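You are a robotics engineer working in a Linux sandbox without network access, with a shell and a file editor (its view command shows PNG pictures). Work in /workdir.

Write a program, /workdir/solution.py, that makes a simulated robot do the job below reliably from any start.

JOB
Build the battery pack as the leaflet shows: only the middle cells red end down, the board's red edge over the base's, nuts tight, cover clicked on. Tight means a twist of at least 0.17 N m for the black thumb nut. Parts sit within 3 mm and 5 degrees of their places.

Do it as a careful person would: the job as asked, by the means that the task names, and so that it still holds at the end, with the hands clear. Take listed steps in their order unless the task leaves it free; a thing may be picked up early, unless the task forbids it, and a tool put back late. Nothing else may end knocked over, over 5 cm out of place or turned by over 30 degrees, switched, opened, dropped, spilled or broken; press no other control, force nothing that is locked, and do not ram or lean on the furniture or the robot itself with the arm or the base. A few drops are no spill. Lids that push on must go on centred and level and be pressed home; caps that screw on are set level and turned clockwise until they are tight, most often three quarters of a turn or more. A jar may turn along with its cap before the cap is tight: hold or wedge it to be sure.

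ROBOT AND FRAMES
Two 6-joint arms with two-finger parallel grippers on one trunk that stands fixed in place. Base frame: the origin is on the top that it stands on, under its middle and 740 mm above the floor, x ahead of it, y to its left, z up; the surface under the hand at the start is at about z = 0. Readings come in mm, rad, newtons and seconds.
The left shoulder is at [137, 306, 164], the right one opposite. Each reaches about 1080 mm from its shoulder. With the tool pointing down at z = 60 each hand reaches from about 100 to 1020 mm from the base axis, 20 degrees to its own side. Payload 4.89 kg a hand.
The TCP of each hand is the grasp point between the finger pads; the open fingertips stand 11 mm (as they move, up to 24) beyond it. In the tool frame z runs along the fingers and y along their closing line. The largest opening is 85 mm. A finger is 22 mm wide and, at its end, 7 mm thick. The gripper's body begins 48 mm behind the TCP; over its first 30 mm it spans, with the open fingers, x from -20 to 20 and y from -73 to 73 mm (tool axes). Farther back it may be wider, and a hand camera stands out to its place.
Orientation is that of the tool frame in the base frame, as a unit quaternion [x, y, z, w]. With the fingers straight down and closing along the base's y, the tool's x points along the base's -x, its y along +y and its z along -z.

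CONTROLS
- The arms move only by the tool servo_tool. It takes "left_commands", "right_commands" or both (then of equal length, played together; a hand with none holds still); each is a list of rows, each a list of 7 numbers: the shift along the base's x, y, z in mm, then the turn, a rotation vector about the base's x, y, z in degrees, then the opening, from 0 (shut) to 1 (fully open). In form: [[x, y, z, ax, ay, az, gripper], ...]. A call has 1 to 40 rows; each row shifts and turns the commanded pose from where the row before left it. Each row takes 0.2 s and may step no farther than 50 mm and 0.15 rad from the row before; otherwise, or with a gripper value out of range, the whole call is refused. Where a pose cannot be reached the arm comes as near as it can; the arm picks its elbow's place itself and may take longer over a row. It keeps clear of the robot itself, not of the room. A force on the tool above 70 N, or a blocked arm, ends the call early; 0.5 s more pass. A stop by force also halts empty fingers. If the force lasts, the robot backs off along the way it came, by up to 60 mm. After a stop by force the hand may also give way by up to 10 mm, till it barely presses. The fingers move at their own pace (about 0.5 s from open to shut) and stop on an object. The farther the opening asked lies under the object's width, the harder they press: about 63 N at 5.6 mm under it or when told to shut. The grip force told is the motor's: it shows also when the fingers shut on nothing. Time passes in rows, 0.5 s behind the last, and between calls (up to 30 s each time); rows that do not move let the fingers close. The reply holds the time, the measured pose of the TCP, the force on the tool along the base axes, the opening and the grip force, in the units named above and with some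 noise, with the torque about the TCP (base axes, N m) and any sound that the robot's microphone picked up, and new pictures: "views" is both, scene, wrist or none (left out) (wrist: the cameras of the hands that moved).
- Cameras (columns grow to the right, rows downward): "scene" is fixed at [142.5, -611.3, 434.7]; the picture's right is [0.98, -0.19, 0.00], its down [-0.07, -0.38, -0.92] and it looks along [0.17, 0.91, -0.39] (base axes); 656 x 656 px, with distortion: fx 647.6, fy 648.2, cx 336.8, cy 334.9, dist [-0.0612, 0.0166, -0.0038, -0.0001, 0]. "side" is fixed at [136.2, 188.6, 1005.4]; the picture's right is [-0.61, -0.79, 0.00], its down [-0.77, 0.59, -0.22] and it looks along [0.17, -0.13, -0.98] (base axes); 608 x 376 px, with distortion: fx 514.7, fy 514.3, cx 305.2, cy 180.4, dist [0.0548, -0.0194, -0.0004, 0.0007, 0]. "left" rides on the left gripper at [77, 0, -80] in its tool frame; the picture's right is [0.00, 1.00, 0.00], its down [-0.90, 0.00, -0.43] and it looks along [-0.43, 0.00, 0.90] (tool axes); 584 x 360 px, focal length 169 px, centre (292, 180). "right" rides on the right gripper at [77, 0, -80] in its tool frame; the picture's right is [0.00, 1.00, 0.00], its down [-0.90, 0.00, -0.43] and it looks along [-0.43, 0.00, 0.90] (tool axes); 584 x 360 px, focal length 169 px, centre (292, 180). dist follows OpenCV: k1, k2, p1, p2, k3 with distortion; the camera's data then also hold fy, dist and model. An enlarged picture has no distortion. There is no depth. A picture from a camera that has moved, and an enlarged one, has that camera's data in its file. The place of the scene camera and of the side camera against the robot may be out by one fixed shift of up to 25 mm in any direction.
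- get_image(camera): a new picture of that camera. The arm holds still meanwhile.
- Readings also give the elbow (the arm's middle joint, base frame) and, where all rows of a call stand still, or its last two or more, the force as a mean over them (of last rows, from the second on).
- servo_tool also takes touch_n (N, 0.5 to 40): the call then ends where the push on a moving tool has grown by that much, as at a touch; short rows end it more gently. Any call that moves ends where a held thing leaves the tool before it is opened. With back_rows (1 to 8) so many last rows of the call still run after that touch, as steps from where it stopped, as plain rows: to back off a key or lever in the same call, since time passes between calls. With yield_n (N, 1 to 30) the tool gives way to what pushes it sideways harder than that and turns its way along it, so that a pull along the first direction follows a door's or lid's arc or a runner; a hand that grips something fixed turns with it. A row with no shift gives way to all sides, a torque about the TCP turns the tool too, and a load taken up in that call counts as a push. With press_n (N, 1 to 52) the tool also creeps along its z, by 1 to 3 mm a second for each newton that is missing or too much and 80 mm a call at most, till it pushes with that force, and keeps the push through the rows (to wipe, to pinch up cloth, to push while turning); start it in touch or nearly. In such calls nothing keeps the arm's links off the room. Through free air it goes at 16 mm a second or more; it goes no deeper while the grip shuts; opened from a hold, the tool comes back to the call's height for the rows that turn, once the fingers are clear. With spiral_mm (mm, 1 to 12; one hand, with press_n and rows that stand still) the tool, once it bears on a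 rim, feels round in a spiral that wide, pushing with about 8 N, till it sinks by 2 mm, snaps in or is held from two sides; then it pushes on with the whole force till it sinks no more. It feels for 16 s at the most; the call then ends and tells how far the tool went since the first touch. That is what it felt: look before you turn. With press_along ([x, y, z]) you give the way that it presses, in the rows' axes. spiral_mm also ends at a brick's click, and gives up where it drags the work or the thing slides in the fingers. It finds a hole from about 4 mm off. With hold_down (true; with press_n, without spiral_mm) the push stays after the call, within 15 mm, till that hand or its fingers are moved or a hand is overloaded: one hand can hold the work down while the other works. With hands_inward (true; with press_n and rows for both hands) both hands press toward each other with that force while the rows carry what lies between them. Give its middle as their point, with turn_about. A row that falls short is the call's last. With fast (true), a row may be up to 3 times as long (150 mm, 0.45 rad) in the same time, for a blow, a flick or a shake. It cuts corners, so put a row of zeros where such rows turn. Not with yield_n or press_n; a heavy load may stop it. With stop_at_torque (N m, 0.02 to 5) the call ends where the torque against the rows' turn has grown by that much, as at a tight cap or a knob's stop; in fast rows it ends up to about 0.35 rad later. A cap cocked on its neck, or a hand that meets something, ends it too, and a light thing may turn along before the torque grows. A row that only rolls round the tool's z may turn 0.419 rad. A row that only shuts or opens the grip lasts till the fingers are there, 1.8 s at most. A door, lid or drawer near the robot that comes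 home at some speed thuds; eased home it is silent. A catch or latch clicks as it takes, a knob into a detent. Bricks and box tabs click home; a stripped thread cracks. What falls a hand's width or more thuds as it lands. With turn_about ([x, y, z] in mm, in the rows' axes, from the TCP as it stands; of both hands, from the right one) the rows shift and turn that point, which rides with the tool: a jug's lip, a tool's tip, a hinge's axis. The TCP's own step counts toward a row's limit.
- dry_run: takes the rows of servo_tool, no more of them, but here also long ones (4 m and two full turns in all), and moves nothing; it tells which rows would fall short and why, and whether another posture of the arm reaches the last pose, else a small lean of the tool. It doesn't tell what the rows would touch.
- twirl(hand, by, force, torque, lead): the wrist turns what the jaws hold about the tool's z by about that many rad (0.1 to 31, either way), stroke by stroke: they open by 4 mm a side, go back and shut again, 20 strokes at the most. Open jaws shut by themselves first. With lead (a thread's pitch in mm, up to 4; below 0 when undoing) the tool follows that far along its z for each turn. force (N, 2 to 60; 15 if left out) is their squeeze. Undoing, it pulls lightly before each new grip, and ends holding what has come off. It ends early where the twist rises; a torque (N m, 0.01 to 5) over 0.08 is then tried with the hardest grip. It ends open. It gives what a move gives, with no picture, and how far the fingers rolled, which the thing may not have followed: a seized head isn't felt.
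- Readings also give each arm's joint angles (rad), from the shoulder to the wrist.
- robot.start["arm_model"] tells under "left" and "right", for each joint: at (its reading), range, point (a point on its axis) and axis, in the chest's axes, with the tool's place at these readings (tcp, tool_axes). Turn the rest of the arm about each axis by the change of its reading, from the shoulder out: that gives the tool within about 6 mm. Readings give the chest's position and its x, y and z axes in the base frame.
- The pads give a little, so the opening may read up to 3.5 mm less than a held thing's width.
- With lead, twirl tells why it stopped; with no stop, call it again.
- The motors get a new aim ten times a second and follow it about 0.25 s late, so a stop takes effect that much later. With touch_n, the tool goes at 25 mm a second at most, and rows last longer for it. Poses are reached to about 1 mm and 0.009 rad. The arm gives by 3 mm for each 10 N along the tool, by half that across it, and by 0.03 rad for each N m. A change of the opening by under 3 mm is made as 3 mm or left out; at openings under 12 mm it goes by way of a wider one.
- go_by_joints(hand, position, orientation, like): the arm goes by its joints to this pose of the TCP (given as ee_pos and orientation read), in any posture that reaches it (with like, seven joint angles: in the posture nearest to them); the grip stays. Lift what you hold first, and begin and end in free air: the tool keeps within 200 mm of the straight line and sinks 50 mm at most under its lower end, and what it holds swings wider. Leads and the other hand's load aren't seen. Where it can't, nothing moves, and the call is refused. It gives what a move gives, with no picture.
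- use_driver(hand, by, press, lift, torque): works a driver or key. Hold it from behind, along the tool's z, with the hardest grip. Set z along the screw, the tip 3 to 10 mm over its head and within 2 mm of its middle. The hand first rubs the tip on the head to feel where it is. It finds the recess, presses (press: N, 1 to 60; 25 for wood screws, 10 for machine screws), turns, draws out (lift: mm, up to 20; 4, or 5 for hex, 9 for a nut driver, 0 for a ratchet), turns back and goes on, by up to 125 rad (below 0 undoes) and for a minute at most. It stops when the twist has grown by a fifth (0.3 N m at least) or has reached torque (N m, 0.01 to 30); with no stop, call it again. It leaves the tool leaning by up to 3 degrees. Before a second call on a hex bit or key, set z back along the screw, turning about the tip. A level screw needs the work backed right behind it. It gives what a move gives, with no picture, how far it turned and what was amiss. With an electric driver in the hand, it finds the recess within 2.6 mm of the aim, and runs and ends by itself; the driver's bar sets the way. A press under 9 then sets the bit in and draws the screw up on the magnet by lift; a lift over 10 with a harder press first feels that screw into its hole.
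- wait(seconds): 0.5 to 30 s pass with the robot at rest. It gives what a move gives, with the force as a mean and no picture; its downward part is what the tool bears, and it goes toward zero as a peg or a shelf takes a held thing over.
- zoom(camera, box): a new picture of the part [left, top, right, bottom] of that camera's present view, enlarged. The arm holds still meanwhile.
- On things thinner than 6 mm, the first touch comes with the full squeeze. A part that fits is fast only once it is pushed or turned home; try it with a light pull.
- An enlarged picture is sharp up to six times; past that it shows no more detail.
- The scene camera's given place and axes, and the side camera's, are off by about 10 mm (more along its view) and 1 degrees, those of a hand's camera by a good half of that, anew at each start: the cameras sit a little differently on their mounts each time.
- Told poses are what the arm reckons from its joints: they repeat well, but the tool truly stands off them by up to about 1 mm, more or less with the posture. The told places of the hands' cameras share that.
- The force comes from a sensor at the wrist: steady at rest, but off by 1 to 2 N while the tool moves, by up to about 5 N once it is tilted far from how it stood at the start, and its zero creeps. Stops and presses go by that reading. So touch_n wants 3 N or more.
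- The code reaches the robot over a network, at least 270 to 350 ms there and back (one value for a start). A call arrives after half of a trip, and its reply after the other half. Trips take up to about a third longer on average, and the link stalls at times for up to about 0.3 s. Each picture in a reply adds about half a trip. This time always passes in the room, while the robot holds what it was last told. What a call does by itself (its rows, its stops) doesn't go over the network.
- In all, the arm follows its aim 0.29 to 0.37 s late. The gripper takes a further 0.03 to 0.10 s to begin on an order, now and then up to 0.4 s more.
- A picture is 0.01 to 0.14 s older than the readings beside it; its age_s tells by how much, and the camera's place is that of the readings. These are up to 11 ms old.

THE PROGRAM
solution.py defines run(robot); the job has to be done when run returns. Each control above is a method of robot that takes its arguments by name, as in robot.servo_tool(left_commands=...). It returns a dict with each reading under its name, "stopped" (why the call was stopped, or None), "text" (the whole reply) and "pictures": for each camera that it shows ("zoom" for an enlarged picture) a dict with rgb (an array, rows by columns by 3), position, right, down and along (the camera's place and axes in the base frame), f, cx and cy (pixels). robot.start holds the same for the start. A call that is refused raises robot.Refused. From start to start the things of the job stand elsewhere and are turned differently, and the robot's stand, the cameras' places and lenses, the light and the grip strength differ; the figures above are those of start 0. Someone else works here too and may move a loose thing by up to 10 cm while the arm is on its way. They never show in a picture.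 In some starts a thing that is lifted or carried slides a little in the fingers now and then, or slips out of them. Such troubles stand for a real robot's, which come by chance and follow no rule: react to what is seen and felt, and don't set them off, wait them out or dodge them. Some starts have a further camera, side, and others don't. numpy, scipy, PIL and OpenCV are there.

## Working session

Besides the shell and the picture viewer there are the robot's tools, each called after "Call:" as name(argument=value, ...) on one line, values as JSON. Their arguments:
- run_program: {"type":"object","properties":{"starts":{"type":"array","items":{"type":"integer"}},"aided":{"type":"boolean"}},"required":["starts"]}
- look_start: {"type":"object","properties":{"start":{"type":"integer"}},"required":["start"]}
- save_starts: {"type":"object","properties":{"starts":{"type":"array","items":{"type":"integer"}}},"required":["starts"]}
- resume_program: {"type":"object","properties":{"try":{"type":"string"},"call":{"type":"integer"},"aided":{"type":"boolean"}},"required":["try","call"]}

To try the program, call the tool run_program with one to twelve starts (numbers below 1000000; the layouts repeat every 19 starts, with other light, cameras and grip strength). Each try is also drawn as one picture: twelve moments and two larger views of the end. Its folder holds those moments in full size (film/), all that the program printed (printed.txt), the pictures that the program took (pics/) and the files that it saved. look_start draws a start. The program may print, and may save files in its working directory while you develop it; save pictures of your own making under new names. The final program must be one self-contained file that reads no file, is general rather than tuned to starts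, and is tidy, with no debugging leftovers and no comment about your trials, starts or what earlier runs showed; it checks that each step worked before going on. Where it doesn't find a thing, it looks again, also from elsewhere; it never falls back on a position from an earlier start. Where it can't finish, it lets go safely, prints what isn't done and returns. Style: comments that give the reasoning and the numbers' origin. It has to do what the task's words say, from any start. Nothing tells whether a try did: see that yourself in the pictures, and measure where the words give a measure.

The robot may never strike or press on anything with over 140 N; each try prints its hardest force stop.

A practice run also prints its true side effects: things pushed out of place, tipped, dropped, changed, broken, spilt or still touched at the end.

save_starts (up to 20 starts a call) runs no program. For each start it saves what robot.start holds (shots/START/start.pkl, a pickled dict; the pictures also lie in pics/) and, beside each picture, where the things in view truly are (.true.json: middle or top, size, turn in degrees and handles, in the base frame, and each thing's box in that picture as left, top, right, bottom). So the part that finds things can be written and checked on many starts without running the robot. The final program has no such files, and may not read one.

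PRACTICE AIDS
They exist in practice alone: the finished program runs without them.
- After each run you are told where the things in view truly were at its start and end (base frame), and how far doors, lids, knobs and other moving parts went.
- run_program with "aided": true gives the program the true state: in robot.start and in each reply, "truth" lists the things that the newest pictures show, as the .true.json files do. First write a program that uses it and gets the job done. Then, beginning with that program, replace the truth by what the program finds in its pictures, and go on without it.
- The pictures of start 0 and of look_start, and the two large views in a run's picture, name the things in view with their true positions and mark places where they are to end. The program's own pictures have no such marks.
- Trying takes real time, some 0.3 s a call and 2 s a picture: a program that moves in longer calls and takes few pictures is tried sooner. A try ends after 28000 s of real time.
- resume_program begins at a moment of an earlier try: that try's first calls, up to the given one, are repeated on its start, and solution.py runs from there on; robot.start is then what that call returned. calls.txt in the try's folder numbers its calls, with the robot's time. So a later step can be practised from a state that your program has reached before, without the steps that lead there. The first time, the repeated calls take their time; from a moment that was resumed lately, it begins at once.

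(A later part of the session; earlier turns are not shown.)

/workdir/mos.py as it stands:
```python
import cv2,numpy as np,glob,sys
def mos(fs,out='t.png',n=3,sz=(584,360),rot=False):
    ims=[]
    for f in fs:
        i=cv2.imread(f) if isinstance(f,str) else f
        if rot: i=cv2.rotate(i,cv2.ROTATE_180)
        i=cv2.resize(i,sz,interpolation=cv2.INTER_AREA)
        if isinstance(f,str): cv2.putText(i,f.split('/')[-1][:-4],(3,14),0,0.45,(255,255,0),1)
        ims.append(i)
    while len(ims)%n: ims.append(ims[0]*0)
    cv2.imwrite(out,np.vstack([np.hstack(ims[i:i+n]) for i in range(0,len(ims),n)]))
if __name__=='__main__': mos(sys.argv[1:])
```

View /workdir/runs/039_start1/film.png

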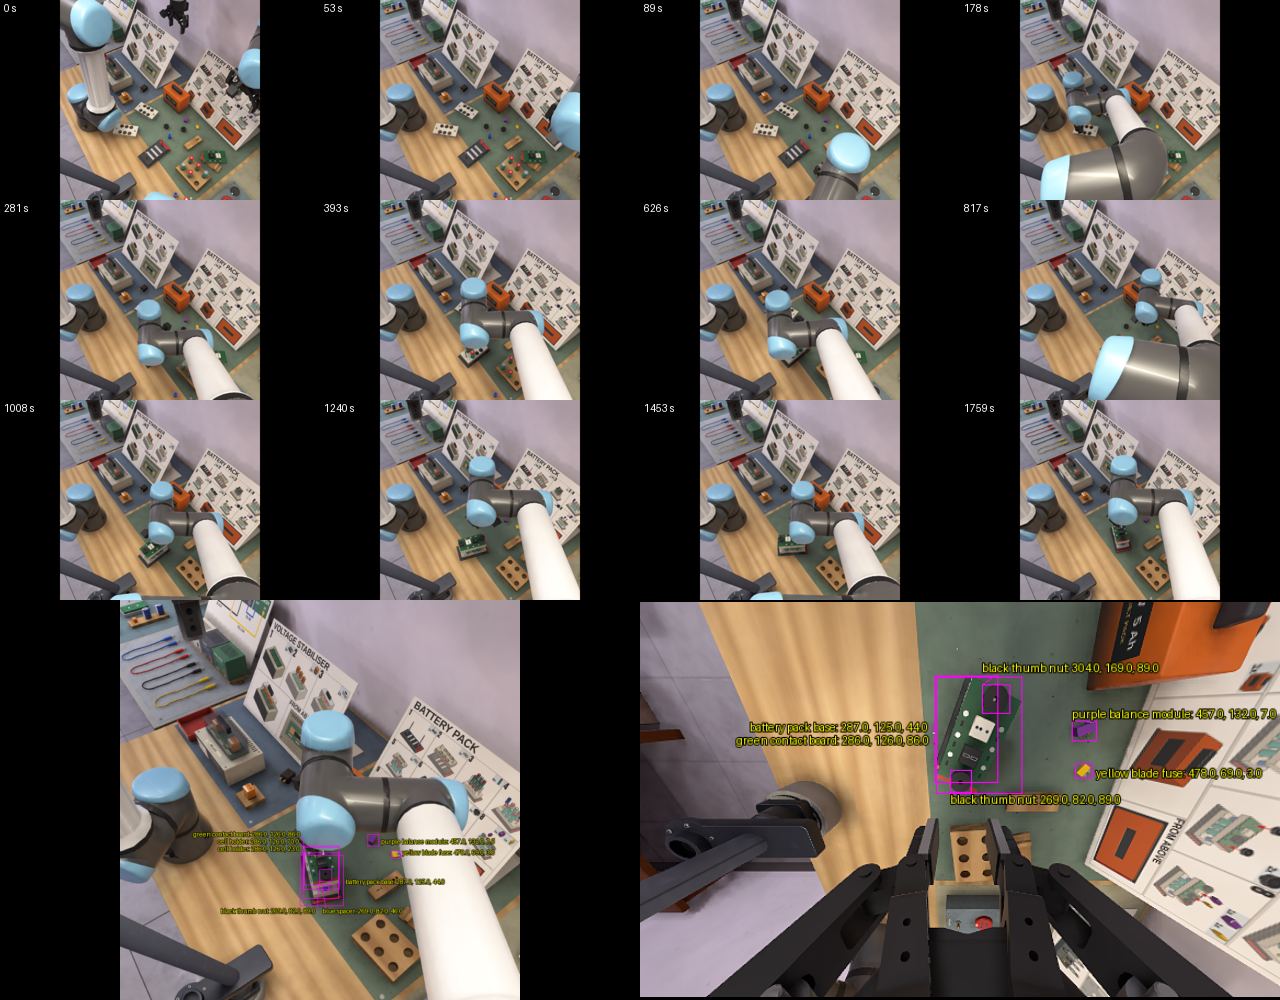

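```bash
cd /workdir && sed -n 138,212p runs/039_start1/notes.txt | cut -c1-170
```

```text
513 792s w712 chosen nut right 0 0 45 11.50 [0. 0. 0.] 35 5.90
515 800s w714 sight nut[1.89,1.31,0.96] 0.85 1.00 at [406.8  97.5  -0. ] d [-0.21  0.24 -0.02] r [-0.03  0.03  0.7 ]
520 807s w718 sight nut[1.93,1.33,1.91] 0.89 1.00 at [406.8  97.6   0. ] d [-0.03  0.    0.03] r [0.08 0.03 0.7 ]
523 813s w722 gripped nut 23.10 0.00 at [ 0.  -0.3 32.8] d [ 0.05 -0.29  0.14] r [-0.18  0.15  0.06]
528 820s w729 sight pack[1.41] 0.61 0.76 at [219.9  77.3   0.4] d [-0.24  0.08  0.04] r [-0.02  0.26  0.06]
531 824s w732 in hand nut0.92 0.92 0.66 at [173.2  72.4 108.2] d [0.27 0.01 0.13] r [-0.01  0.75  0.  ]
535 830s w737 settled nut 0.00 0.00 at [172.9  71.8 124.9] d [-0.21 -0.07 -0.43] r [ 0.05 -0.33  0.1 ]
536 834s w747 down 4.87 [-0.5 -1.4  1.6]
545 850s w796 stroke True 0.94 [-0.1  -0.3  -1.13] 23.10 [-0.6 -2.3  8.6] [ 0.02  0.08 -0.01]
552 867s w845 stroke True 1.88 [-0.4  -0.4  -1.13] 24.80 [-0.7 -1.8  6. ] [-0.02 -0.01  0.  ]
559 885s w905 stroke True 2.82 [-0.4  -0.5  -0.73] 23.10 [-0.7 -1.9  9.3] [-0.1   0.01  0.01]
566 901s w950 stroke True 3.76 [-0.3   0.2  -0.33] 24.80 [-2.6 -1.2  9.1] [0.09 0.07 0.01]
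573 919s w1005 stroke True 4.70 [-0.4  -0.4  -0.83] 23.10 [-0.9 -2.9  6.9] [ 0.22 -0.15  0.01]
580 935s w1051 stroke True 5.64 [-0.4   1.   -0.13] 24.80 [-0.7  2.   7.4] [ 0.08 -0.02  0.01]
587 950s w1087 stroke False 6.00 [-1.2   0.2  -0.23] 23.10 [-0.8 -1.3  1.1] [ 0.11 -0.12 -0.1 ]
588 952s w1093 bit 0.07 [-1.6   0.1  -0.23] 23.10 [-1.7 -3.8 11.9]
589 954s w1100 bit 0.11 [-1.7   0.2  -0.23] 23.10 [-4.  -1.1 11. ]
590 956s w1106 bit 0.15 [-1.9   0.5  -0.23] 23.10 [-6.  -4.2 12.3]
591 958s w1111 bit 0.12 [-2.2   0.7  -0.33] 23.10 [-3.8 -1.8 10.9]
592 960s w1117 bit 0.21 [-2.8   0.8  -0.43] 23.10 [-6.3  0.8 10.9]
593 962s w1123 bit 0.26 [-2.9   1.   -0.53] 23.10 [-5.4 -0.1 11.3]
597 967s w1133 sight pack[1.57] 0.69 0.84 at [219.1  77.4   0.2] d [-0.76  0.17 -0.15] r [ 0.23  0.27 -2.04]
597 967s w1133 on pack nut 0.82 0.84 at [172.6  73.4  80.9] d [-0.14  0.09 -0.21] r [ 0.   -0.08  1.41]
597 CHECKPOINT s12
601 967s w1135 chosen nut right 0 0 45 11.50 [0. 0. 0.] 35 5.90
603 974s w1137 sight nut[1.92,1.36,1.94] 0.94 1.00 at [347.3 160.7  -0. ] d [-0.48  0.21 -0.05] r [  0.03   0.12 -45.55]
606 978s w1140 sight nut[2.0,1.36,1.96] 0.96 1.00 at [347.3 161.1  -0. ] d [0.03 0.41 0.04] r [-0.1  -0.03  1.43]
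609 985s w1143 gripped nut 24.50 0.00 at [-0.8  0.7 32.3] d [-0.76  0.74 -0.35] r [ 0.14 -0.03 -0.19]
614 992s w1149 sight pack[1.63] 0.94 0.65 at [219.1  76.7   0.3] d [-0.06 -0.72  0.08] r [-0.36 -0.33 -0.12]
617 995s w1152 in hand nut0.85 0.85 1.00 at [266.7  81.5 113. ] d [ 0.19 -0.14  0.24] r [ 0.04  0.16 -0.11]
623 1004s w1158 settled nut 0.00 0.00 at [264.7  81.4 124.8] d [-0.49  0.06 -0.04] r [ 0.15 -0.17  0.07]
624 1008s w1164 down 4.96 [ 0.3 -1.4  1.8]
633 1024s w1194 stroke True 0.94 [ 0.2   0.   -0.71] 23.10 [-1.5 -2.9  9.1] [ 0.14 -0.04  0.01]
640 1041s w1222 stroke True 1.88 [ 0.   -0.3  -0.41] 24.80 [ 1.7 -3.2  5.9] [ 0.01  0.16 -0.01]
647 1058s w1249 stroke True 2.82 [ 0.3   0.   -0.41] 23.10 [ 0.8 -4.   8.2] [0.03 0.   0.  ]
654 1076s w1277 stroke True 3.76 [ 0.5  -0.3  -0.61] 24.80 [-2.3 -2.   4.8] [ 0.1  -0.16  0.01]
661 1092s w1304 stroke True 4.70 [ 0.4   0.   -0.71] 23.10 [-0.9 -1.6  6.4] [-0.07  0.13  0.  ]
668 1109s w1329 stroke True 5.64 [ 0.8  -0.4  -0.61] 24.80 [ 1.1 -3.7  5.5] [ 0.06 -0.13  0.  ]
675 1124s w1352 stroke False 6.04 [ 0.9   0.9  -0.21] 23.10 [0.9 1.3 1.2] [-0.02 -0.02 -0.11]
676 1126s w1357 bit 0.10 [ 1.    0.9  -0.21] 23.10 [-0.9 -3.5 10.7]
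677 1128s w1363 bit 0.12 [ 1.2   0.9  -0.21] 23.10 [-2.1 -3.4 12.7]
678 1130s w1368 bit 0.18 [ 1.4   1.   -0.31] 23.10 [-1.6 -3.4 13.5]
679 1132s w1374 bit 0.21 [ 1.5   0.8  -0.21] 23.10 [ 0.2 -4.4 12.1]
680 1134s w1379 bit 0.23 [ 1.4   0.8  -0.31] 23.10 [ 0.3 -4.7 13.2]
681 1136s w1385 bit 0.28 [ 1.    0.9  -0.31] 23.10 [-1.9 -3.  13.1]
685 1141s w1393 sight pack[1.01] 0.39 0.58 at [219.4  77.8  -0. ] d [ 0.33  1.1  -0.34] r [ 0.43 -0.1   0.54]
688 1145s w1396 sight pack[0.92] 0.36 0.51 at [218.8  77.2   0.1] d [-0.25  0.45 -0.17] r [0.09 0.2  0.39]
691 1151s w1399 sight pack[0.94] 0.30 0.60 at [219.1  76.5   0.3] d [ 0.08 -0.25 -0.03] r [-0.16 -0.02  0.89]
694 1160s w1403 sight pack[0.83] 0.31 0.48 at [219.5  77.1   0. ] d [ 0.48  0.35 -0.27] r [ 0.23 -0.33  0.49]
695 1160s w1404 sight pack[0.65] 0.26 0.36 at [223.   80.6   0.1] d [ 3.98  3.86 -0.2 ] r [ 0.18 -0.07  0.02]
695 1160s w1404 TROUBLE the pack is not where it was
712 1185s w1419 found pack 0.00 0.00 at [218.8  79.7  -0. ] d [-0.22  2.97 -0.3 ] r [ 0.3   0.01 -3.12]
713 1185s w1422 sight pack[1.66] 0.82 0.80 at [218.6  79.3   0.3] d [-0.18 -0.37  0.29] r [-0.22  0.17 -0.12]
713 1185s w1422 on pack nut 0.87 0.96 at [266.   81.3  80.7] d [ 0.18  0.31 -0.03] r [-0.37  0.12  0.32]
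729 1216s w1439 stroke False 0.00 [0.1  1.   0.54] 23.50 [-0.5  0.7  0.7] [ 0.2  -0.03 -0.07]
730 1218s w1445 bit 0.27 [0.6  1.7  0.44] 23.50 [-0.3  0.5 11.3]
734 1224s w1454 sight pack[0.68] 0.25 0.38 at [215.6  81.9   0.3] d [-3.08  2.6  -0.03] r [-0.06  0.27 -0.07]
737 1233s w1459 sight pack[0.71] 0.36 0.31 at [219.2  79.9   0.2] d [ 0.59  0.62 -0.1 ] r [ 0.36 -0.2   1.51]
740 1240s w1463 sight pack[0.59] 0.23 0.33 at [221.9  79.7  -0.1] d [ 3.28  0.36 -0.36] r [-0.07 -0.36  1.02]
743 1248s w1467 sight pack[0.47] 0.22 0.21 at [219.   78.7  -0.1] d [ 0.37 -0.61 -0.35] r [-0.2  -0.06  1.88]
744 1248s w1468 sight pack[0.41] 0.19 0.18 at [223.6  85.3  -0.3] d [ 4.95  6.02 -0.57] r [ 0.35 -0.14  1.53]
744 1248s w1468 TROUBLE the pack is not where it was
868 1411s w1555 found pack 0.00 0.00 at [221.5  96.    0. ] d [ 2.9  16.66 -0.29] r [  0.19  -0.2  -19.48]
869 1411s w1559 sight pack[1.54] 0.77 0.73 at [222.5  96.9  -0.1] d [ 0.92  0.95 -0.12] r [ 0.11 -0.26  0.09]
869 1411s w1559 on pack nut 0.84 0.97 at [266.9  82.8  80.9] d [0.01 0.39 0.24] r [-0.1   0.75  0.05]
887 1447s w1578 stroke False 0.03 [ 0.   -0.1  -0.07] 23.10 [-1.2  0.1  3.2] [-0.02 -0.15 -0.2 ]
888 1449s w1585 bit 0.21 [ 0.1   0.7  -0.37] 23.10 [-0.5  0.7 12.1]
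889 1451s w1590 bit 0.24 [ 0.2   0.6  -0.47] 23.10 [ 0.4 -0.3 14.1]
893 1458s w1603 sight pack[0.87] 0.34 0.49 at [222.4  96.7   0.3] d [-0.09 -0.21  0.38] r [-0.22  0.12 -0.26]
896 1467s w1607 sight pack[0.88] 0.39 0.44 at [222.3  96.5  -0. ] d [-0.18 -0.39  0.08] r [-0.08  0.34 -0.4 ]
899 1473s w1611 sight pack[0.71] 0.30 0.37 at [222.6  96.7   0.2] d [ 0.11 -0.24  0.35] r [ 0.03 -0.05  0.32]
902 1482s w1615 sight pack[0.58] 0.26 0.28 at [222.1  97.3   0.2] d [-0.33  0.34  0.28] r [ 0.21  0.26 -0.51]
903 1482s w1617 sight pack[0.52] 0.22 0.26 at [226.1  99.6   0. ] d [3.65 2.69 0.15] r [-0.54  0.14  0.14]
903 1482s w1617 TROUBLE the pack is not where it was
920 1506s w1632 found pack 0.00 0.00 at [226.6 105.3   0. ] d [4.09 8.38 0.12] r [ -0.08   0.27 -13.16]
```

```bash
cd /workdir && grep -n -E "CHECKPOINT|TROUBLE|have|base to" runs/039_start2/notes.txt | cut -c1-150; n=$(grep -n "CHECKPOINT s11" runs/039_start2/notes.txt | cut -d: -f1); tail -n +$n runs/039_start2/notes.txt | grep -v "sight pack" | cut -c1-150 | head -100
```

```text
3:111 131s w108 have 17
5:111 CHECKPOINT stock
6:149 CHECKPOINT s00
17:181 CHECKPOINT s01
29:210 CHECKPOINT s02
41:239 CHECKPOINT s03
53:271 CHECKPOINT s04
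65:303 CHECKPOINT s05
77:331 CHECKPOINT s06
89:362 CHECKPOINT s07
100:393 CHECKPOINT s08
111:426 CHECKPOINT s09
122:460 CHECKPOINT s10
135:496 CHECKPOINT s11
163:593 981s w1142 TROUBLE the pack is not where it was
180:647 1078s w1269 TROUBLE the nut is not between the fingers
186:660 1109s w1286 TROUBLE the pack is not where it was
190:800 1313s w1400 TROUBLE the nut is not between the fingers
200:833 1386s w1450 TROUBLE the pack is not where it was
209:872 CHECKPOINT s12
213:892 1471s w1515 TROUBLE the nut is out of reach as it seems to lie
242:1008 1702s w1852 TROUBLE the nut is not between the fingers
249:1034 CHECKPOINT s13
258:1065 1817s w1936 TROUBLE something is in the way under the module
260:1077 1839s w1950 TROUBLE something is in the way under the module
262:1089 1865s w1968 TROUBLE something is in the way under the module
264:1101 1887s w1983 TROUBLE something is in the way under the module
266:1113 1917s w2006 TROUBLE something is in the way under the module
268:1126 1948s w2026 TROUBLE something is in the way under the module
496 CHECKPOINT s11
500 773s w679 chosen nut right 0 0 45 11.50 [0. 0. 0.] 35 5.90
502 781s w681 sight nut[1.97,1.27,1.32] 0.93 1.00 at [320.6 169.6  -0. ] d [-0.63  1.16 -0.01] r [ 0.14 -0.08 -0.  ]
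506 787s w684 sight nut[2.0,1.41,1.94] 0.96 1.00 at [320.3 169.3  -0. ] d [-0.33 -0.29 -0.  ] r [0.03 0.07 0.72]
509 793s w687 gripped nut 24.90 0.00 at [-0.5 -0.1 32.2] d [-0.46 -0.07 -0.45] r [ 0.3  -0.33 -0.06]
517 803s w696 in hand nut0.88 0.88 0.98 at [146.1 104.3 107.7] d [-0.4   0.31 -0.15] r [ 0.11 -0.3   0.  ]
520 809s w699 settled nut 0.00 0.00 at [145.9 105.2 123.9] d [ 0.11  0.19 -0.23] r [ 0.22 -0.11  0.11]
521 811s w705 down 8.17 [-1.  -0.2  1.6]
522 821s w756 press 15 the right tool went since the first touch: [-6.2, -2.4, -2.6] | head pan, tilt: [0.257, 1.147]
523 822s w764 spiral 5.47 [-1.1 -3.1 -0.2]
532 843s w822 stroke True 0.94 [ 0.5 -0.5 -0.5] 24.00 [-1.2 -1.5  8.2] [-0.14 -0.05  0.  ]
539 861s w871 stroke True 1.88 [-0.2 -0.3 -0.6] 24.90 [-0.7 -2.1  8.8] [-0.11  0.15  0.02]
546 880s w922 stroke True 2.82 [-0.6 -0.5 -0.5] 23.10 [-3.3 -5.2  6.8] [-0.11 -0.07  0.02]
553 896s w967 stroke True 3.76 [-0.6  0.8 -0.6] 24.90 [-2.6  2.6  5.3] [-0.09 -0.19  0.01]
560 913s w1016 stroke True 4.70 [ 0.4  1.  -0.1] 23.10 [-1.5  2.   8. ] [-0.12 -0.2   0.  ]
567 931s w1063 stroke True 5.64 [-0.2  0.1 -0.7] 24.90 [-1.3 -0.3  6.3] [-0.19 -0.09 -0.01]
574 945s w1092 stroke False 5.97 [ 0.2 -0.7 -0.5] 23.10 [-1.6 -0.6  2.4] [-0.02 -0.17 -0.13]
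575 947s w1098 bit 0.06 [ 0.2 -0.7 -0.5] 23.10 [-2.3 -2.4 13.5]
576 949s w1103 bit 0.12 [ 0.2 -0.7 -0.5] 23.10 [-2.7 -3.2 13.9]
577 951s w1109 bit 0.18 [ 0.2 -0.6 -0.5] 23.10 [-1.4 -2.4 11. ]
578 953s w1115 bit 0.23 [ 0.1 -0.5 -0.5] 23.10 [-1.6 -3.2 13.6]
579 955s w1120 bit 0.24 [ 0.1 -0.4 -0.6] 23.10 [-1.3 -2.4 11. ]
593 981s w1142 TROUBLE the pack is not where it was
610 1005s w1163 found pack 0.00 0.00 at [136.  150.2   0. ] d [-14.09  -1.66  -0.32] r [-0.29  0.09  9.33]
611 1005s w1167 on pack nut 0.86 0.99 at [139.8 103.1  81.2] d [-0.27  0.02  0.  ] r [ 0.78 -0.02 -0.  ]
627 1041s w1184 stroke False 0.00 [-0.5  -0.2   3.02] 12.10 [-1.3 -0.7  7.3] [-0.11 -0.11 -0.03]
628 1043s w1190 bit 0.05 [0.   0.4  2.72] 16.50 [-3.2 -0.7 13.7]
629 1045s w1196 bit 0.07 [-0.3   0.5   2.72] 16.50 [-2.6  0.4 13.7]
630 1047s w1203 bit 0.06 [0.8  0.6  2.82] 16.50 [-0.5 -0.4 11.4]
631 1049s w1209 bit 0.08 [1.2  0.7  2.72] 16.50 [ 0.9 -1.5 13.6]
632 1051s w1215 bit 0.06 [0.8  0.2  2.82] 16.10 [ 0.8  1.  11.4]
633 1053s w1220 bit 0.06 [1.2  0.5  2.72] 16.50 [ 1.9 -1.4 11.4]
634 1054s w1226 bit 0.05 [0.6  0.7  2.72] 16.50 [-0.2  1.5 12.8]
635 1056s w1231 bit 0.09 [ 0.9  -0.3   2.92] 16.50 [ 0.5 -1.  11. ]
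636 1058s w1237 bit 0.08 [0.9  0.1  2.82] 16.50 [ 0.2 -1.1 11.4]
637 1060s w1243 bit 0.07 [ 0.4  -0.5   2.82] 16.50 [ 0.8 -2.4 11.6]
638 1062s w1249 bit 0.08 [ 0.2  -0.1   2.72] 16.50 [-1.8 -2.  12.4]
639 1064s w1254 bit 0.09 [ 0.1  -0.2   2.72] 16.50 [ 0.2 -2.  11.7]
647 1078s w1269 TROUBLE the nut is not between the fingers
660 1109s w1286 TROUBLE the pack is not where it was
784 1277s w1377 found pack 0.00 0.00 at [146.3 150.3   0. ] d [10.4   1.15 -0.15] r [  0.49  -0.24 -13.21]
785 1277s w1382 on pack nut 0.88 0.89 at [141.4 102.8  80.7] d [-0.03 -0.14 -0.02] r [ 0.01 -0.03  0.33]
800 1313s w1400 TROUBLE the nut is not between the fingers
803 1319s w1404 on pack nut 0.95 0.99 at [140.5 103.8  81.9] d [-0.12  0.02  1.05] r [ 0.23 -0.04  0.  ]
818 1353s w1422 stroke False 0.03 [0.1  0.   0.05] 23.10 [0.5 1.8 0.7] [-0.2   0.02 -0.08]
819 1354s w1428 bit 0.27 [0.3  0.1  0.05] 23.10 [-1.7 -2.3 11.5]
833 1386s w1450 TROUBLE the pack is not where it was
850 1410s w1466 found pack 0.00 0.00 at [151.8 149.3  -0. ] d [ 4.33 -1.02 -0.25] r [ 0.01  0.17 -6.46]
851 1410s w1469 on pack nut 0.87 1.00 at [139.8 103.7  81. ] d [-0.35 -0.05  0.08] r [ 0.58 -0.74  0.54]
866 1440s w1484 stroke False 0.00 [-0.3   0.4  -0.28] 24.90 [-0.5  1.   1.4] [-0.08 -0.02 -0.26]
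867 1442s w1489 bit 0.04 [ 0.3   0.7  -0.88] 24.00 [ 0.8  0.1 10.6]
868 1444s w1495 bit 0.30 [ 0.5   0.5  -1.28] 23.10 [ 0.  -1.4 13.3]
872 1450s w1505 on pack nut 0.96 0.97 at [140.3 103.5  81.7] d [-0.08  0.08  0.88] r [ 0.48 -0.29  0.53]
872 CHECKPOINT s12
884 1450s w1508 chosen nut right 0 0 45 11.50 [0. 0. 0.] 35 5.90
886 1462s w1511 sight nut[1.63,1.24,1.3] 0.89 0.69 at [317.9  79.2  -0. ] d [-0.09  0.57 -0.02] r [-0.23 -0.05 -0.  ]
892 1471s w1515 sight nut[1.37,1.08,1.44] 0.54 0.90 at [322.2  64.5  16. ] d [  4.38 -14.79  16.06] r [-106.96 -144.74    0.09]
892 1471s w1515 TROUBLE the nut is out of reach as it seems to lie
909 1498s w1529 found nut 0.00 0.00 at [317.6  79.9   0. ] d [ -4.6   15.42 -16.05] r [  60.76 -169.26    0.12]
913 1498s w1532 chosen nut right 0 0 45 11.50 [0. 0. 0.] 35 5.90
915 1508s w1535 sight nut[1.96,1.31,1.13] 0.92 1.00 at [318.   79.2  -0. ] d [ 0.32 -0.65 -0.01] r [-0.21  0.08  0.  ]
918 1512s w1537 sight nut[1.88,1.24,1.23] 0.94 0.90 at [317.8  79.4  -0. ] d [-0.12  0.15 -0.03] r [0.04 0.11 0.72]
921 1519s w1540 gripped nut 24.90 0.00 at [-0.4  0.1 33.4] d [-0.36  0.06  0.78] r [-0.37  0.08  0.18]
929 1530s w1548 in hand nut0.86 0.86 0.87 at [165.  195.4 110.8] d [-0.26 -0.11 -0.12] r [-0.05  0.19 -0.11]
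936 1541s w1555 settled nut 0.00 0.00 at [164.5 193.5 125.2] d [ 0.17 -0.32 -0.36] r [-0.08 -0.09  0.  ]
937 1544s w1561 down 5.24 [-0.8  1.4  2.1]
946 1560s w1589 stroke True 0.94 [ 0.    0.3  -1.07] 23.10 [-2.5 -1.   8.3] [-0.29 -0.01  0.  ]
953 1579s w1620 stroke True 1.88 [ 0.2   0.1  -0.57] 24.90 [-2.3 -0.3  8.8] [-0.23 -0.09 -0.02]
960 1596s w1652 stroke True 2.82 [ 0.    0.1  -0.27] 23.10 [-2.3 -0.9  8.4] [-0.19 -0.11  0.  ]
967 1614s w1680 stroke True 3.76 [ 0.   -0.7  -0.27] 24.90 [-1.7 -0.5  7.8] [-0.18 -0.05 -0.01]
974 1632s w1711 stroke True 4.70 [ 0.2   0.2  -0.47] 23.10 [-2.2 -0.6  7.6] [-0.23 -0.17 -0.02]
981 1649s w1736 stroke True 5.64 [ 0.6   0.   -0.57] 24.90 [-2.3 -1.   8.1] [-0.14 -0.1   0.  ]
988 1664s w1758 stroke False 6.03 [-0.1   0.9   1.03] 22.90 [-0.9  1.5  1.8] [-0.1  -0.22 -0.1 ]
989 1666s w1764 bit 0.09 [0.   1.   1.03] 22.90 [-1.5 -1.4 12.4]
990 1667s w1769 bit -0.01 [0.2  1.5  3.13] 16.10 [-0.7  0.8  1.5]
991 1669s w1775 bit 0.08 [-0.1   1.5   3.13] 16.10 [-3.4 -4.2 11. ]
992 1671s w1781 bit 0.08 [-0.3   1.8   3.13] 16.10 [-1.2 -1.9 12.5]
993 1673s w1788 bit 0.06 [-0.1   1.5   3.13] 16.10 [-2.4 -2.6 12.4]
994 1675s w1795 bit 0.07 [0.6  1.7  3.13] 16.10 [-1.7 -1.3 10.5]
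995 1677s w1801 bit 0.06 [1.1  1.9  3.43] 16.10 [ 1.4 -0.3 12.7]
996 1679s w1807 bit 0.10 [2.   1.9  3.53] 16.10 [ 4.3  0.1 12.3]
997 1681s w1813 bit 0.05 [2.1  1.4  3.43] 16.10 [ 3.9  0.5 11.8]
998 1683s w1820 bit 0.12 [1.7  1.1  3.33] 16.10 [ 4.  -2.5 12.2]
999 1685s w1826 bit 0.08 [1.2  1.1  3.33] 16.10 [ 1.2 -0.3 10.4]
1000 1687s w1832 bit 0.10 [0.9  1.2  3.33] 16.10 [ 2.3 -3.6 12.8]
1008 1702s w1852 TROUBLE the nut is not between the fingers
1011 1707s w1856 on pack nut 0.92 0.92 at [165.2 194.9  81.5] d [ 0.13 -0.12  1.24] r [-0.02 -0.05  0.  ]
1029 1746s w1878 stroke False 0.00 [ 0.3  -0.1   0.57] 23.10 [-1.1  1.2  1.5] [-0.14 -0.14 -0.25]
1030 1748s w1884 bit 0.24 [ 0.3  -0.1   0.57] 23.10 [-1.  -1.9  9.8]
1034 1753s w1893 on pack nut 0.95 0.85 at [165.3 195.   81.4] d [ 0.08 -0.06  1.08] r [ 0.13 -0.54  0.6 ]
1034 CHECKPOINT s13
1038 1753s w1895 chosen module right 0 45 46 11.50 [0. 0. 0.] 36 5.70
1041 1770s w1902 sight module[1.77,1.57,1.63] 0.73 1.00 at [240.4  88.2   7. ] d [0.24 0.15 0.03] r [-0.    0.08 -0.7 ]
1044 1776s w1907 sight module[1.77,1.85,1.78] 1.00 1.00 at [241.6  81.6  14. ] d [ 1.18 -6.58  6.98] r [ -7.11 126.78 127.09]
1048 1776s w1912 chosen module right 1 135 46 11.50 [0. 0. 0.] 36 6.50
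1050 1784s w1915 sight module[1.93,1.89,1.63] 0.89 1.00 at [241.7  81.7  14. ] d [ 0.07  0.11 -0.03] r [-0.08  0.    1.08]
1053 1789s w1919 sight module[2.04,2.0,1.51] 1.00 1.00 at [241.7  81.8  14. ] d [-0.03  0.03  0.01] r [ 0.02 -0.01 -1.04]
1056 1798s w1922 gripped module 26.00 0.00 at [ 6.1 -0.5 23.3] d [-0.07 -0.53  0.8 ] r [-0.77 -0.12  0.71]
1061 1807s w1930 in hand module0.79 0.95 1.00 at [291.  124.8  60.5] d [-0.97  0.43  1.56] r [-0.2  -1.54  0.37]
1065 1817s w1936 TROUBLE something is in the way under the module
```

View /workdir/runs/039_start2/film.png

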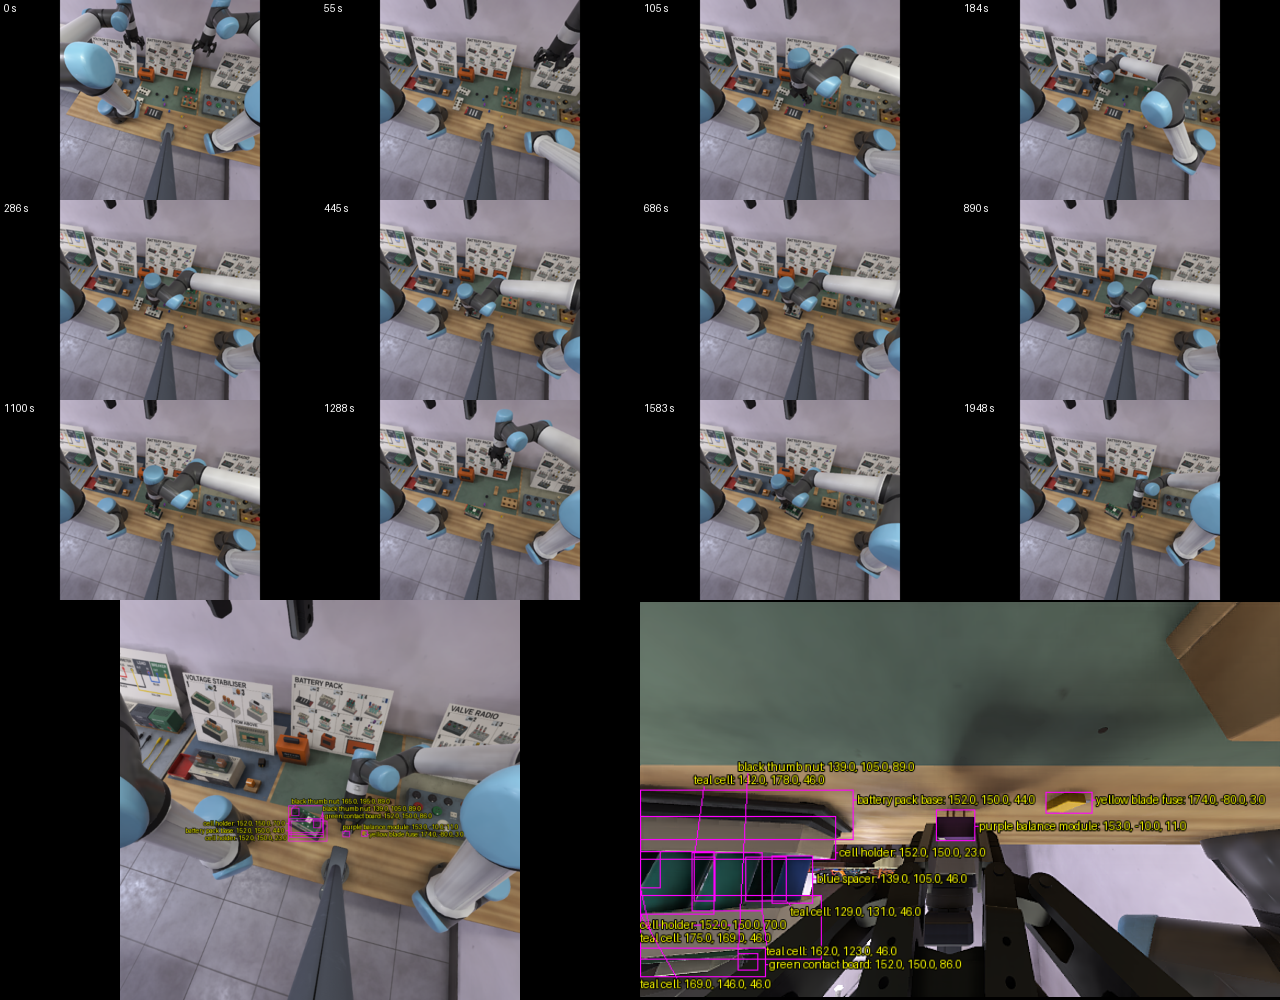

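```bash
cd /workdir && ls runs/039_start2 | grep -E "^n(0514|0517|0886|0892|1041|1044|1050|1053|0583).*jpg"; python - <<'EOF'
from mos import mos
import glob
f=[sorted(glob.glob(f'runs/039_start2/n{n}*.jpg'))[0] for n in ('0514','0517','0886','0892','1041','1044','1050','1053','0583')]
mos(f,'t.png',3,(480,296))
EOF
sed -n 1,208p src/e_fit.py
```

```text
n0514_sight_pack.jpg
n0517_inhand_nut.jpg
n0583_sight_pack.jpg
n0886_sight_nut.jpg
n0892_sight_nut.jpg
n1041_sight_module.jpg
n1044_sight_module.jpg
n1050_sight_module.jpg
n1053_sight_module.jpg
# ---------------------------------------------------------------------------------------
# Fitting a shape to the edges in pictures
# ---------------------------------------------------------------------------------------

def in_sight(picture, points, solids):
    """Which points (base frame) lie in the picture and behind none of the solids."""
    pixels = picture.project(points)
    seen = ((pixels > 2) & (pixels < np.array(picture.rgb.shape[1::-1]) - 3)).all(axis=1)
    eye = picture.camera[:3, 3]
    for solid in [*solids, *picture.fingers]:
        if seen.any():
            seen[seen] = ~solid.hides(points[seen], eye)
    return seen


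def sample(image, pixels, border=cv2.BORDER_CONSTANT):
    pixels = np.asarray(pixels, np.float32)
    return cv2.remap(image, pixels[..., 0], pixels[..., 1], cv2.INTER_LINEAR, borderMode=border)


def edges_in_sight(picture, shape, T, others=()):
    """The shape's edge samples that the picture shows: in its own frame, and their directions."""
    eye = picture.camera[:3, 3]
    local, tangents = shape.outline(apply(inv(T), eye))
    points = apply(T, local)
    along = picture.project(apply(T, local + 0.1 * tangents)) - picture.project(points)
    seen = in_sight(picture, points, [*(s.moved(T) for s in shape.solids), *others])
    seen &= norm(along, axis=1) > 0.025 * picture.f / norm(points - eye, axis=1)      # not seen end on
    return local[seen], unit(along[seen])


def edge_support(picture, shape, T, offsets, others=()):
    """How well the picture's edges follow the shape's, for each of many shifts of T."""
    local, along = edges_in_sight(picture, shape, T, others)
    if len(local) < 8:
        return np.zeros(len(offsets))
    few = slice(None, None, ceil(len(local) / 80))
    ux, uy = along[few].T
    found = sample(picture.lines, picture.project(apply(T, local[few]) + offsets[:, None]))
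    return (found * np.c_[uy ** 2 - ux ** 2, -2 * ux * uy]).sum(axis=2).mean(axis=1)


def lattice(*axes):
    return np.array(np.meshgrid(*axes, indexing="ij"), float).reshape(len(axes), -1).T


class EdgeMatch:
    """For each edge sample in sight, the nearest good edge that the picture has there."""

    def __init__(self, picture, shape, T, reach_mm, others=()):
        self.picture = picture
        self.local, along = edges_in_sight(picture, shape, T, others)
        pixels = picture.project(apply(T, self.local))
        self.px_per_mm = picture.f / norm(T[:3, 3] - picture.camera[:3, 3])
        self.across = along[:, ::-1] * [1, -1]
        self.found, self.offsets = np.zeros(len(pixels), bool), np.zeros(len(pixels))
        if len(pixels):
            self.search(pixels, along, max(2.5, reach_mm * self.px_per_mm))
        self.targets = (pixels * self.across).sum(axis=1) + self.offsets

    def search(self, pixels, along, reach):
        steps = np.arange(-ceil(reach) - 2, ceil(reach) + 2.1, 0.5)
        lines = pixels[:, None] + steps[:, None] * self.across[:, None]
        profile = sum(sample(self.picture.smooth, lines + side * along[:, None], cv2.BORDER_REPLICATE)
                      for side in (-1.5, 0, 1.5)) / 3
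        slope = norm(profile[:, 2:] - profile[:, :-2], axis=2)
        before, here, after, steps = slope[:, :-2], slope[:, 1:-1], slope[:, 2:], steps[2:-2]
        peaks = (here >= before) & (here > after) & (here > self.picture.faintest_edge)
        merit = peaks * np.sqrt(here) * np.exp(-(steps / reach) ** 2)
        best = (np.arange(len(pixels)), merit.argmax(axis=1))
        bend = np.minimum(before[best] - 2 * here[best] + after[best], -1e-6)
        self.found = peaks[best]
        self.offsets = np.where(self.found, steps[best[1]] + 0.25 * (before[best] - after[best]) / bend, 0)

    def misses(self, T):
        """Misses in pixels at the pose T, the points, and each miss's gradient by its point."""
        points, camera = apply(T, self.local), self.picture.camera
        miss = (self.picture.project(points) * self.across).sum(axis=1) - self.targets
        seen = apply(inv(camera), points)
        depth = seen[:, 2:]
        gradient = np.c_[self.across, -(self.across * seen[:, :2] / depth).sum(axis=1)] * self.picture.f / depth
        return miss, points, gradient @ camera[:3, :3].T

    def weights(self, miss, reach_mm):
        scale = max(0.5, 0.3 * reach_mm * self.px_per_mm)
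        return self.found / (1 + (miss / scale) ** 2) / scale


def by_twist(points, gradient, origin):
    return np.c_[gradient, np.cross(points - origin, gradient)]


def nudged(T, twist):
    """T shifted and turned about its own origin, along the base's axes."""
    return placed(turn(twist[3:]) @ T, T[:3, 3] + twist[:3])


class Prior:
    """What is known of a pose beforehand: how far it may shift and turn along given axes."""

    def __init__(self, T, shifts, degrees, axes=np.eye(4)):
        self.T = T
        self.matrix = np.kron(np.eye(2), axes[:3, :3].T) / np.r_[shifts, np.radians(degrees)][:, None]

    def miss(self, T):
        return self.matrix @ np.r_[T[:3, 3] - self.T[:3, 3], rotvec_of(T @ inv(self.T))]


def fit(pictures, shape, prior, reaches=(3, 1.5, 0.8, 0.5), others=(), T=None):
    """The pose at which the shape's edges lie on the pictures', and the share that do."""
    T = prior.T if T is None else T
    for reach in reaches:
        matches = [EdgeMatch(picture, shape, T, reach, others) for picture in pictures]
        for _ in range(3):
            rows, misses, hits = [prior.matrix], [prior.miss(T)], []
            for match in matches:
                miss, points, gradient = match.misses(T)
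                weights = match.weights(miss, reach)
                rows.append(by_twist(points, gradient, T[:3, 3]) * weights[:, None])
                misses.append(miss * weights)
                hits.extend(match.found & (abs(miss) < max(0.9, 0.25 * match.px_per_mm)))
            if shape.is_round:      # its spin about its axis can't be seen, and must not drift
                rows.append([[0, 0, 0, *(1e4 * T[:3, 2])]])
                misses.append([0])
            rows = np.vstack(rows)
            T = nudged(T, -np.linalg.solve(rows.T @ rows, rows.T @ np.concatenate(misses)))
    return T, np.sum(hits) / max(len(hits), 12)


def shaken_fit(pictures, shape, prior, reaches, shake, count, others=(), T=None):
    """Where edges run close together a fit can settle on a wrong one, so this one starts
    anew from shaken poses till nearly all edges are met."""
    T, share = fit(pictures, shape, prior, reaches, others, T)
    for twist in np.random.default_rng(0).normal(size=(count, 6)) * shake:
        if share > 0.96:
            break
        other, other_share = fit(pictures, shape, prior, reaches, others, nudged(T, twist))
        if other_share > share:
            T, share = other, other_share
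    return T, share


def close_fit(picture, kind, T, shifts, degrees, reach, others=(), axes=np.eye(4)):
    """Fits one close picture, given how far off the pose may be along some axes.

    One picture tells distance only by size, and a rim seen 0.1 mm too wide puts a cell 2 mm
    too near. So the fitted place is weighed against the known one along the line of sight."""
    spread_of = np.r_[np.minimum(shifts, reach), np.radians(np.minimum(degrees, 2))]
    shake = abs(np.kron(np.eye(2), axes[:3, :3])) @ spread_of
    prior = Prior(T, shifts, degrees, axes)
    fitted, share = shaken_fit([picture], kind.shape, prior, (reach, 0.6 * reach, 0.7, 0.4), shake, 5, others)
    moved = apply(fitted, kind.middle) - apply(T, kind.middle)
    ray = apply(fitted, kind.middle) - picture.camera[:3, 3]
    doubt = np.outer(ray, ray) * (0.15 / kind.blot_width * 2) ** 2 + 0.05 ** 2 * np.eye(3)
    known = axes[:3, :3] @ np.diag(np.square(shifts)) @ axes[:3, :3].T
    return shift(*-doubt @ np.linalg.solve(known + doubt, moved)) @ fitted, share


def paint_seen(picture, shape, T, others=()):
    """How well the spots that are in sight have their colours (0 to 1)."""
    points, normals = apply(T, shape.spots[:, 0]), shape.spots[:, 1] @ T[:3, :3].T
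    seen = (unit(picture.camera[:3, 3] - points) * normals).sum(axis=1) > 0.3
    seen &= in_sight(picture, points + 0.3 * normals, [*(solid.moved(T) for solid in shape.solids), *others])
    scores = [sample(picture.likeness(colour), picture.project(points[seen & (shape.colours == colour)])[None])
              for colour in set(shape.colours[seen])]
    return np.hstack(scores).mean() if scores else 0.0


def zoom_on(arm, points, margin=6):
    """An enlarged picture in which the points (base frame) fill the frame."""
    camera = arm.pose @ arm.told_mount @ arm.camera_error
    local = apply(inv(camera), points)
    pixels = arm.focal * local[:, :2] / np.maximum(local[:, 2:], 1) + PICTURE_SIZE / 2
    low, high = (np.clip(p, 0, PICTURE_SIZE) for p in (pixels.min(axis=0) - margin, pixels.max(axis=0) + margin))
    # Past six times the picture shows no more detail.
    size = np.ceil(PICTURE_SIZE * np.clip(((high - low) / PICTURE_SIZE).max(), 1 / 6, 1))
    corner = np.clip(np.round((low + high - size) / 2), 0, PICTURE_SIZE - size)
    return zoom(arm, [*corner, *(corner + size)])


def zoom(arm, box):
    reply = arm.robot.zoom(camera=arm.side, box=[int(v) for v in box])
    return Picture(arm, reply["pictures"]["zoom"])


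def calibrate(arm):
    """Finds how the camera truly sits on the hand, from where it sees the open pads.

    Its told place is off by some 6 mm and 0.6 degrees along each axis, far more than the
    parts' play. Returns the share of the pads' edges that were met."""
    pads, steps = open_pads(), np.arange(-24, 24.1, 1.5)
    arm.camera_error = np.eye(4)
    wide = zoom(arm, [0, 0, *PICTURE_SIZE])
    wide.fingers = []
    offsets = lattice(steps, steps, steps)
    support = np.concatenate([edge_support(wide, pads, wide.tool, some) for some in np.array_split(offsets, 4)])
    T = shift(*offsets[support.argmax()]) @ wide.tool
    prior = Prior(wide.tool, [6] * 3, [0.6] * 3)
    T, _ = fit([wide], pads, Prior(wide.tool, [6] * 3, [0.05] * 3), (1.5, 1), T=T)
    points = pads.edges[:, 0]
    close = [zoom_on(arm, apply(T, points[s * points[:, 1] > 0])) for s in (-1, 1)]
    for picture in close:
        picture.fingers, picture.told = [], wide.told      # the camera rides with the pads
    T, share = shaken_fit(close, pads, prior, (0.8, 0.5, 0.3, 0.3), [0.6] * 3 + [0.015] * 3, 60, T=T)
    arm.camera_error = inv(wide.told) @ wide.tool @ inv(T) @ wide.told
    return share
```

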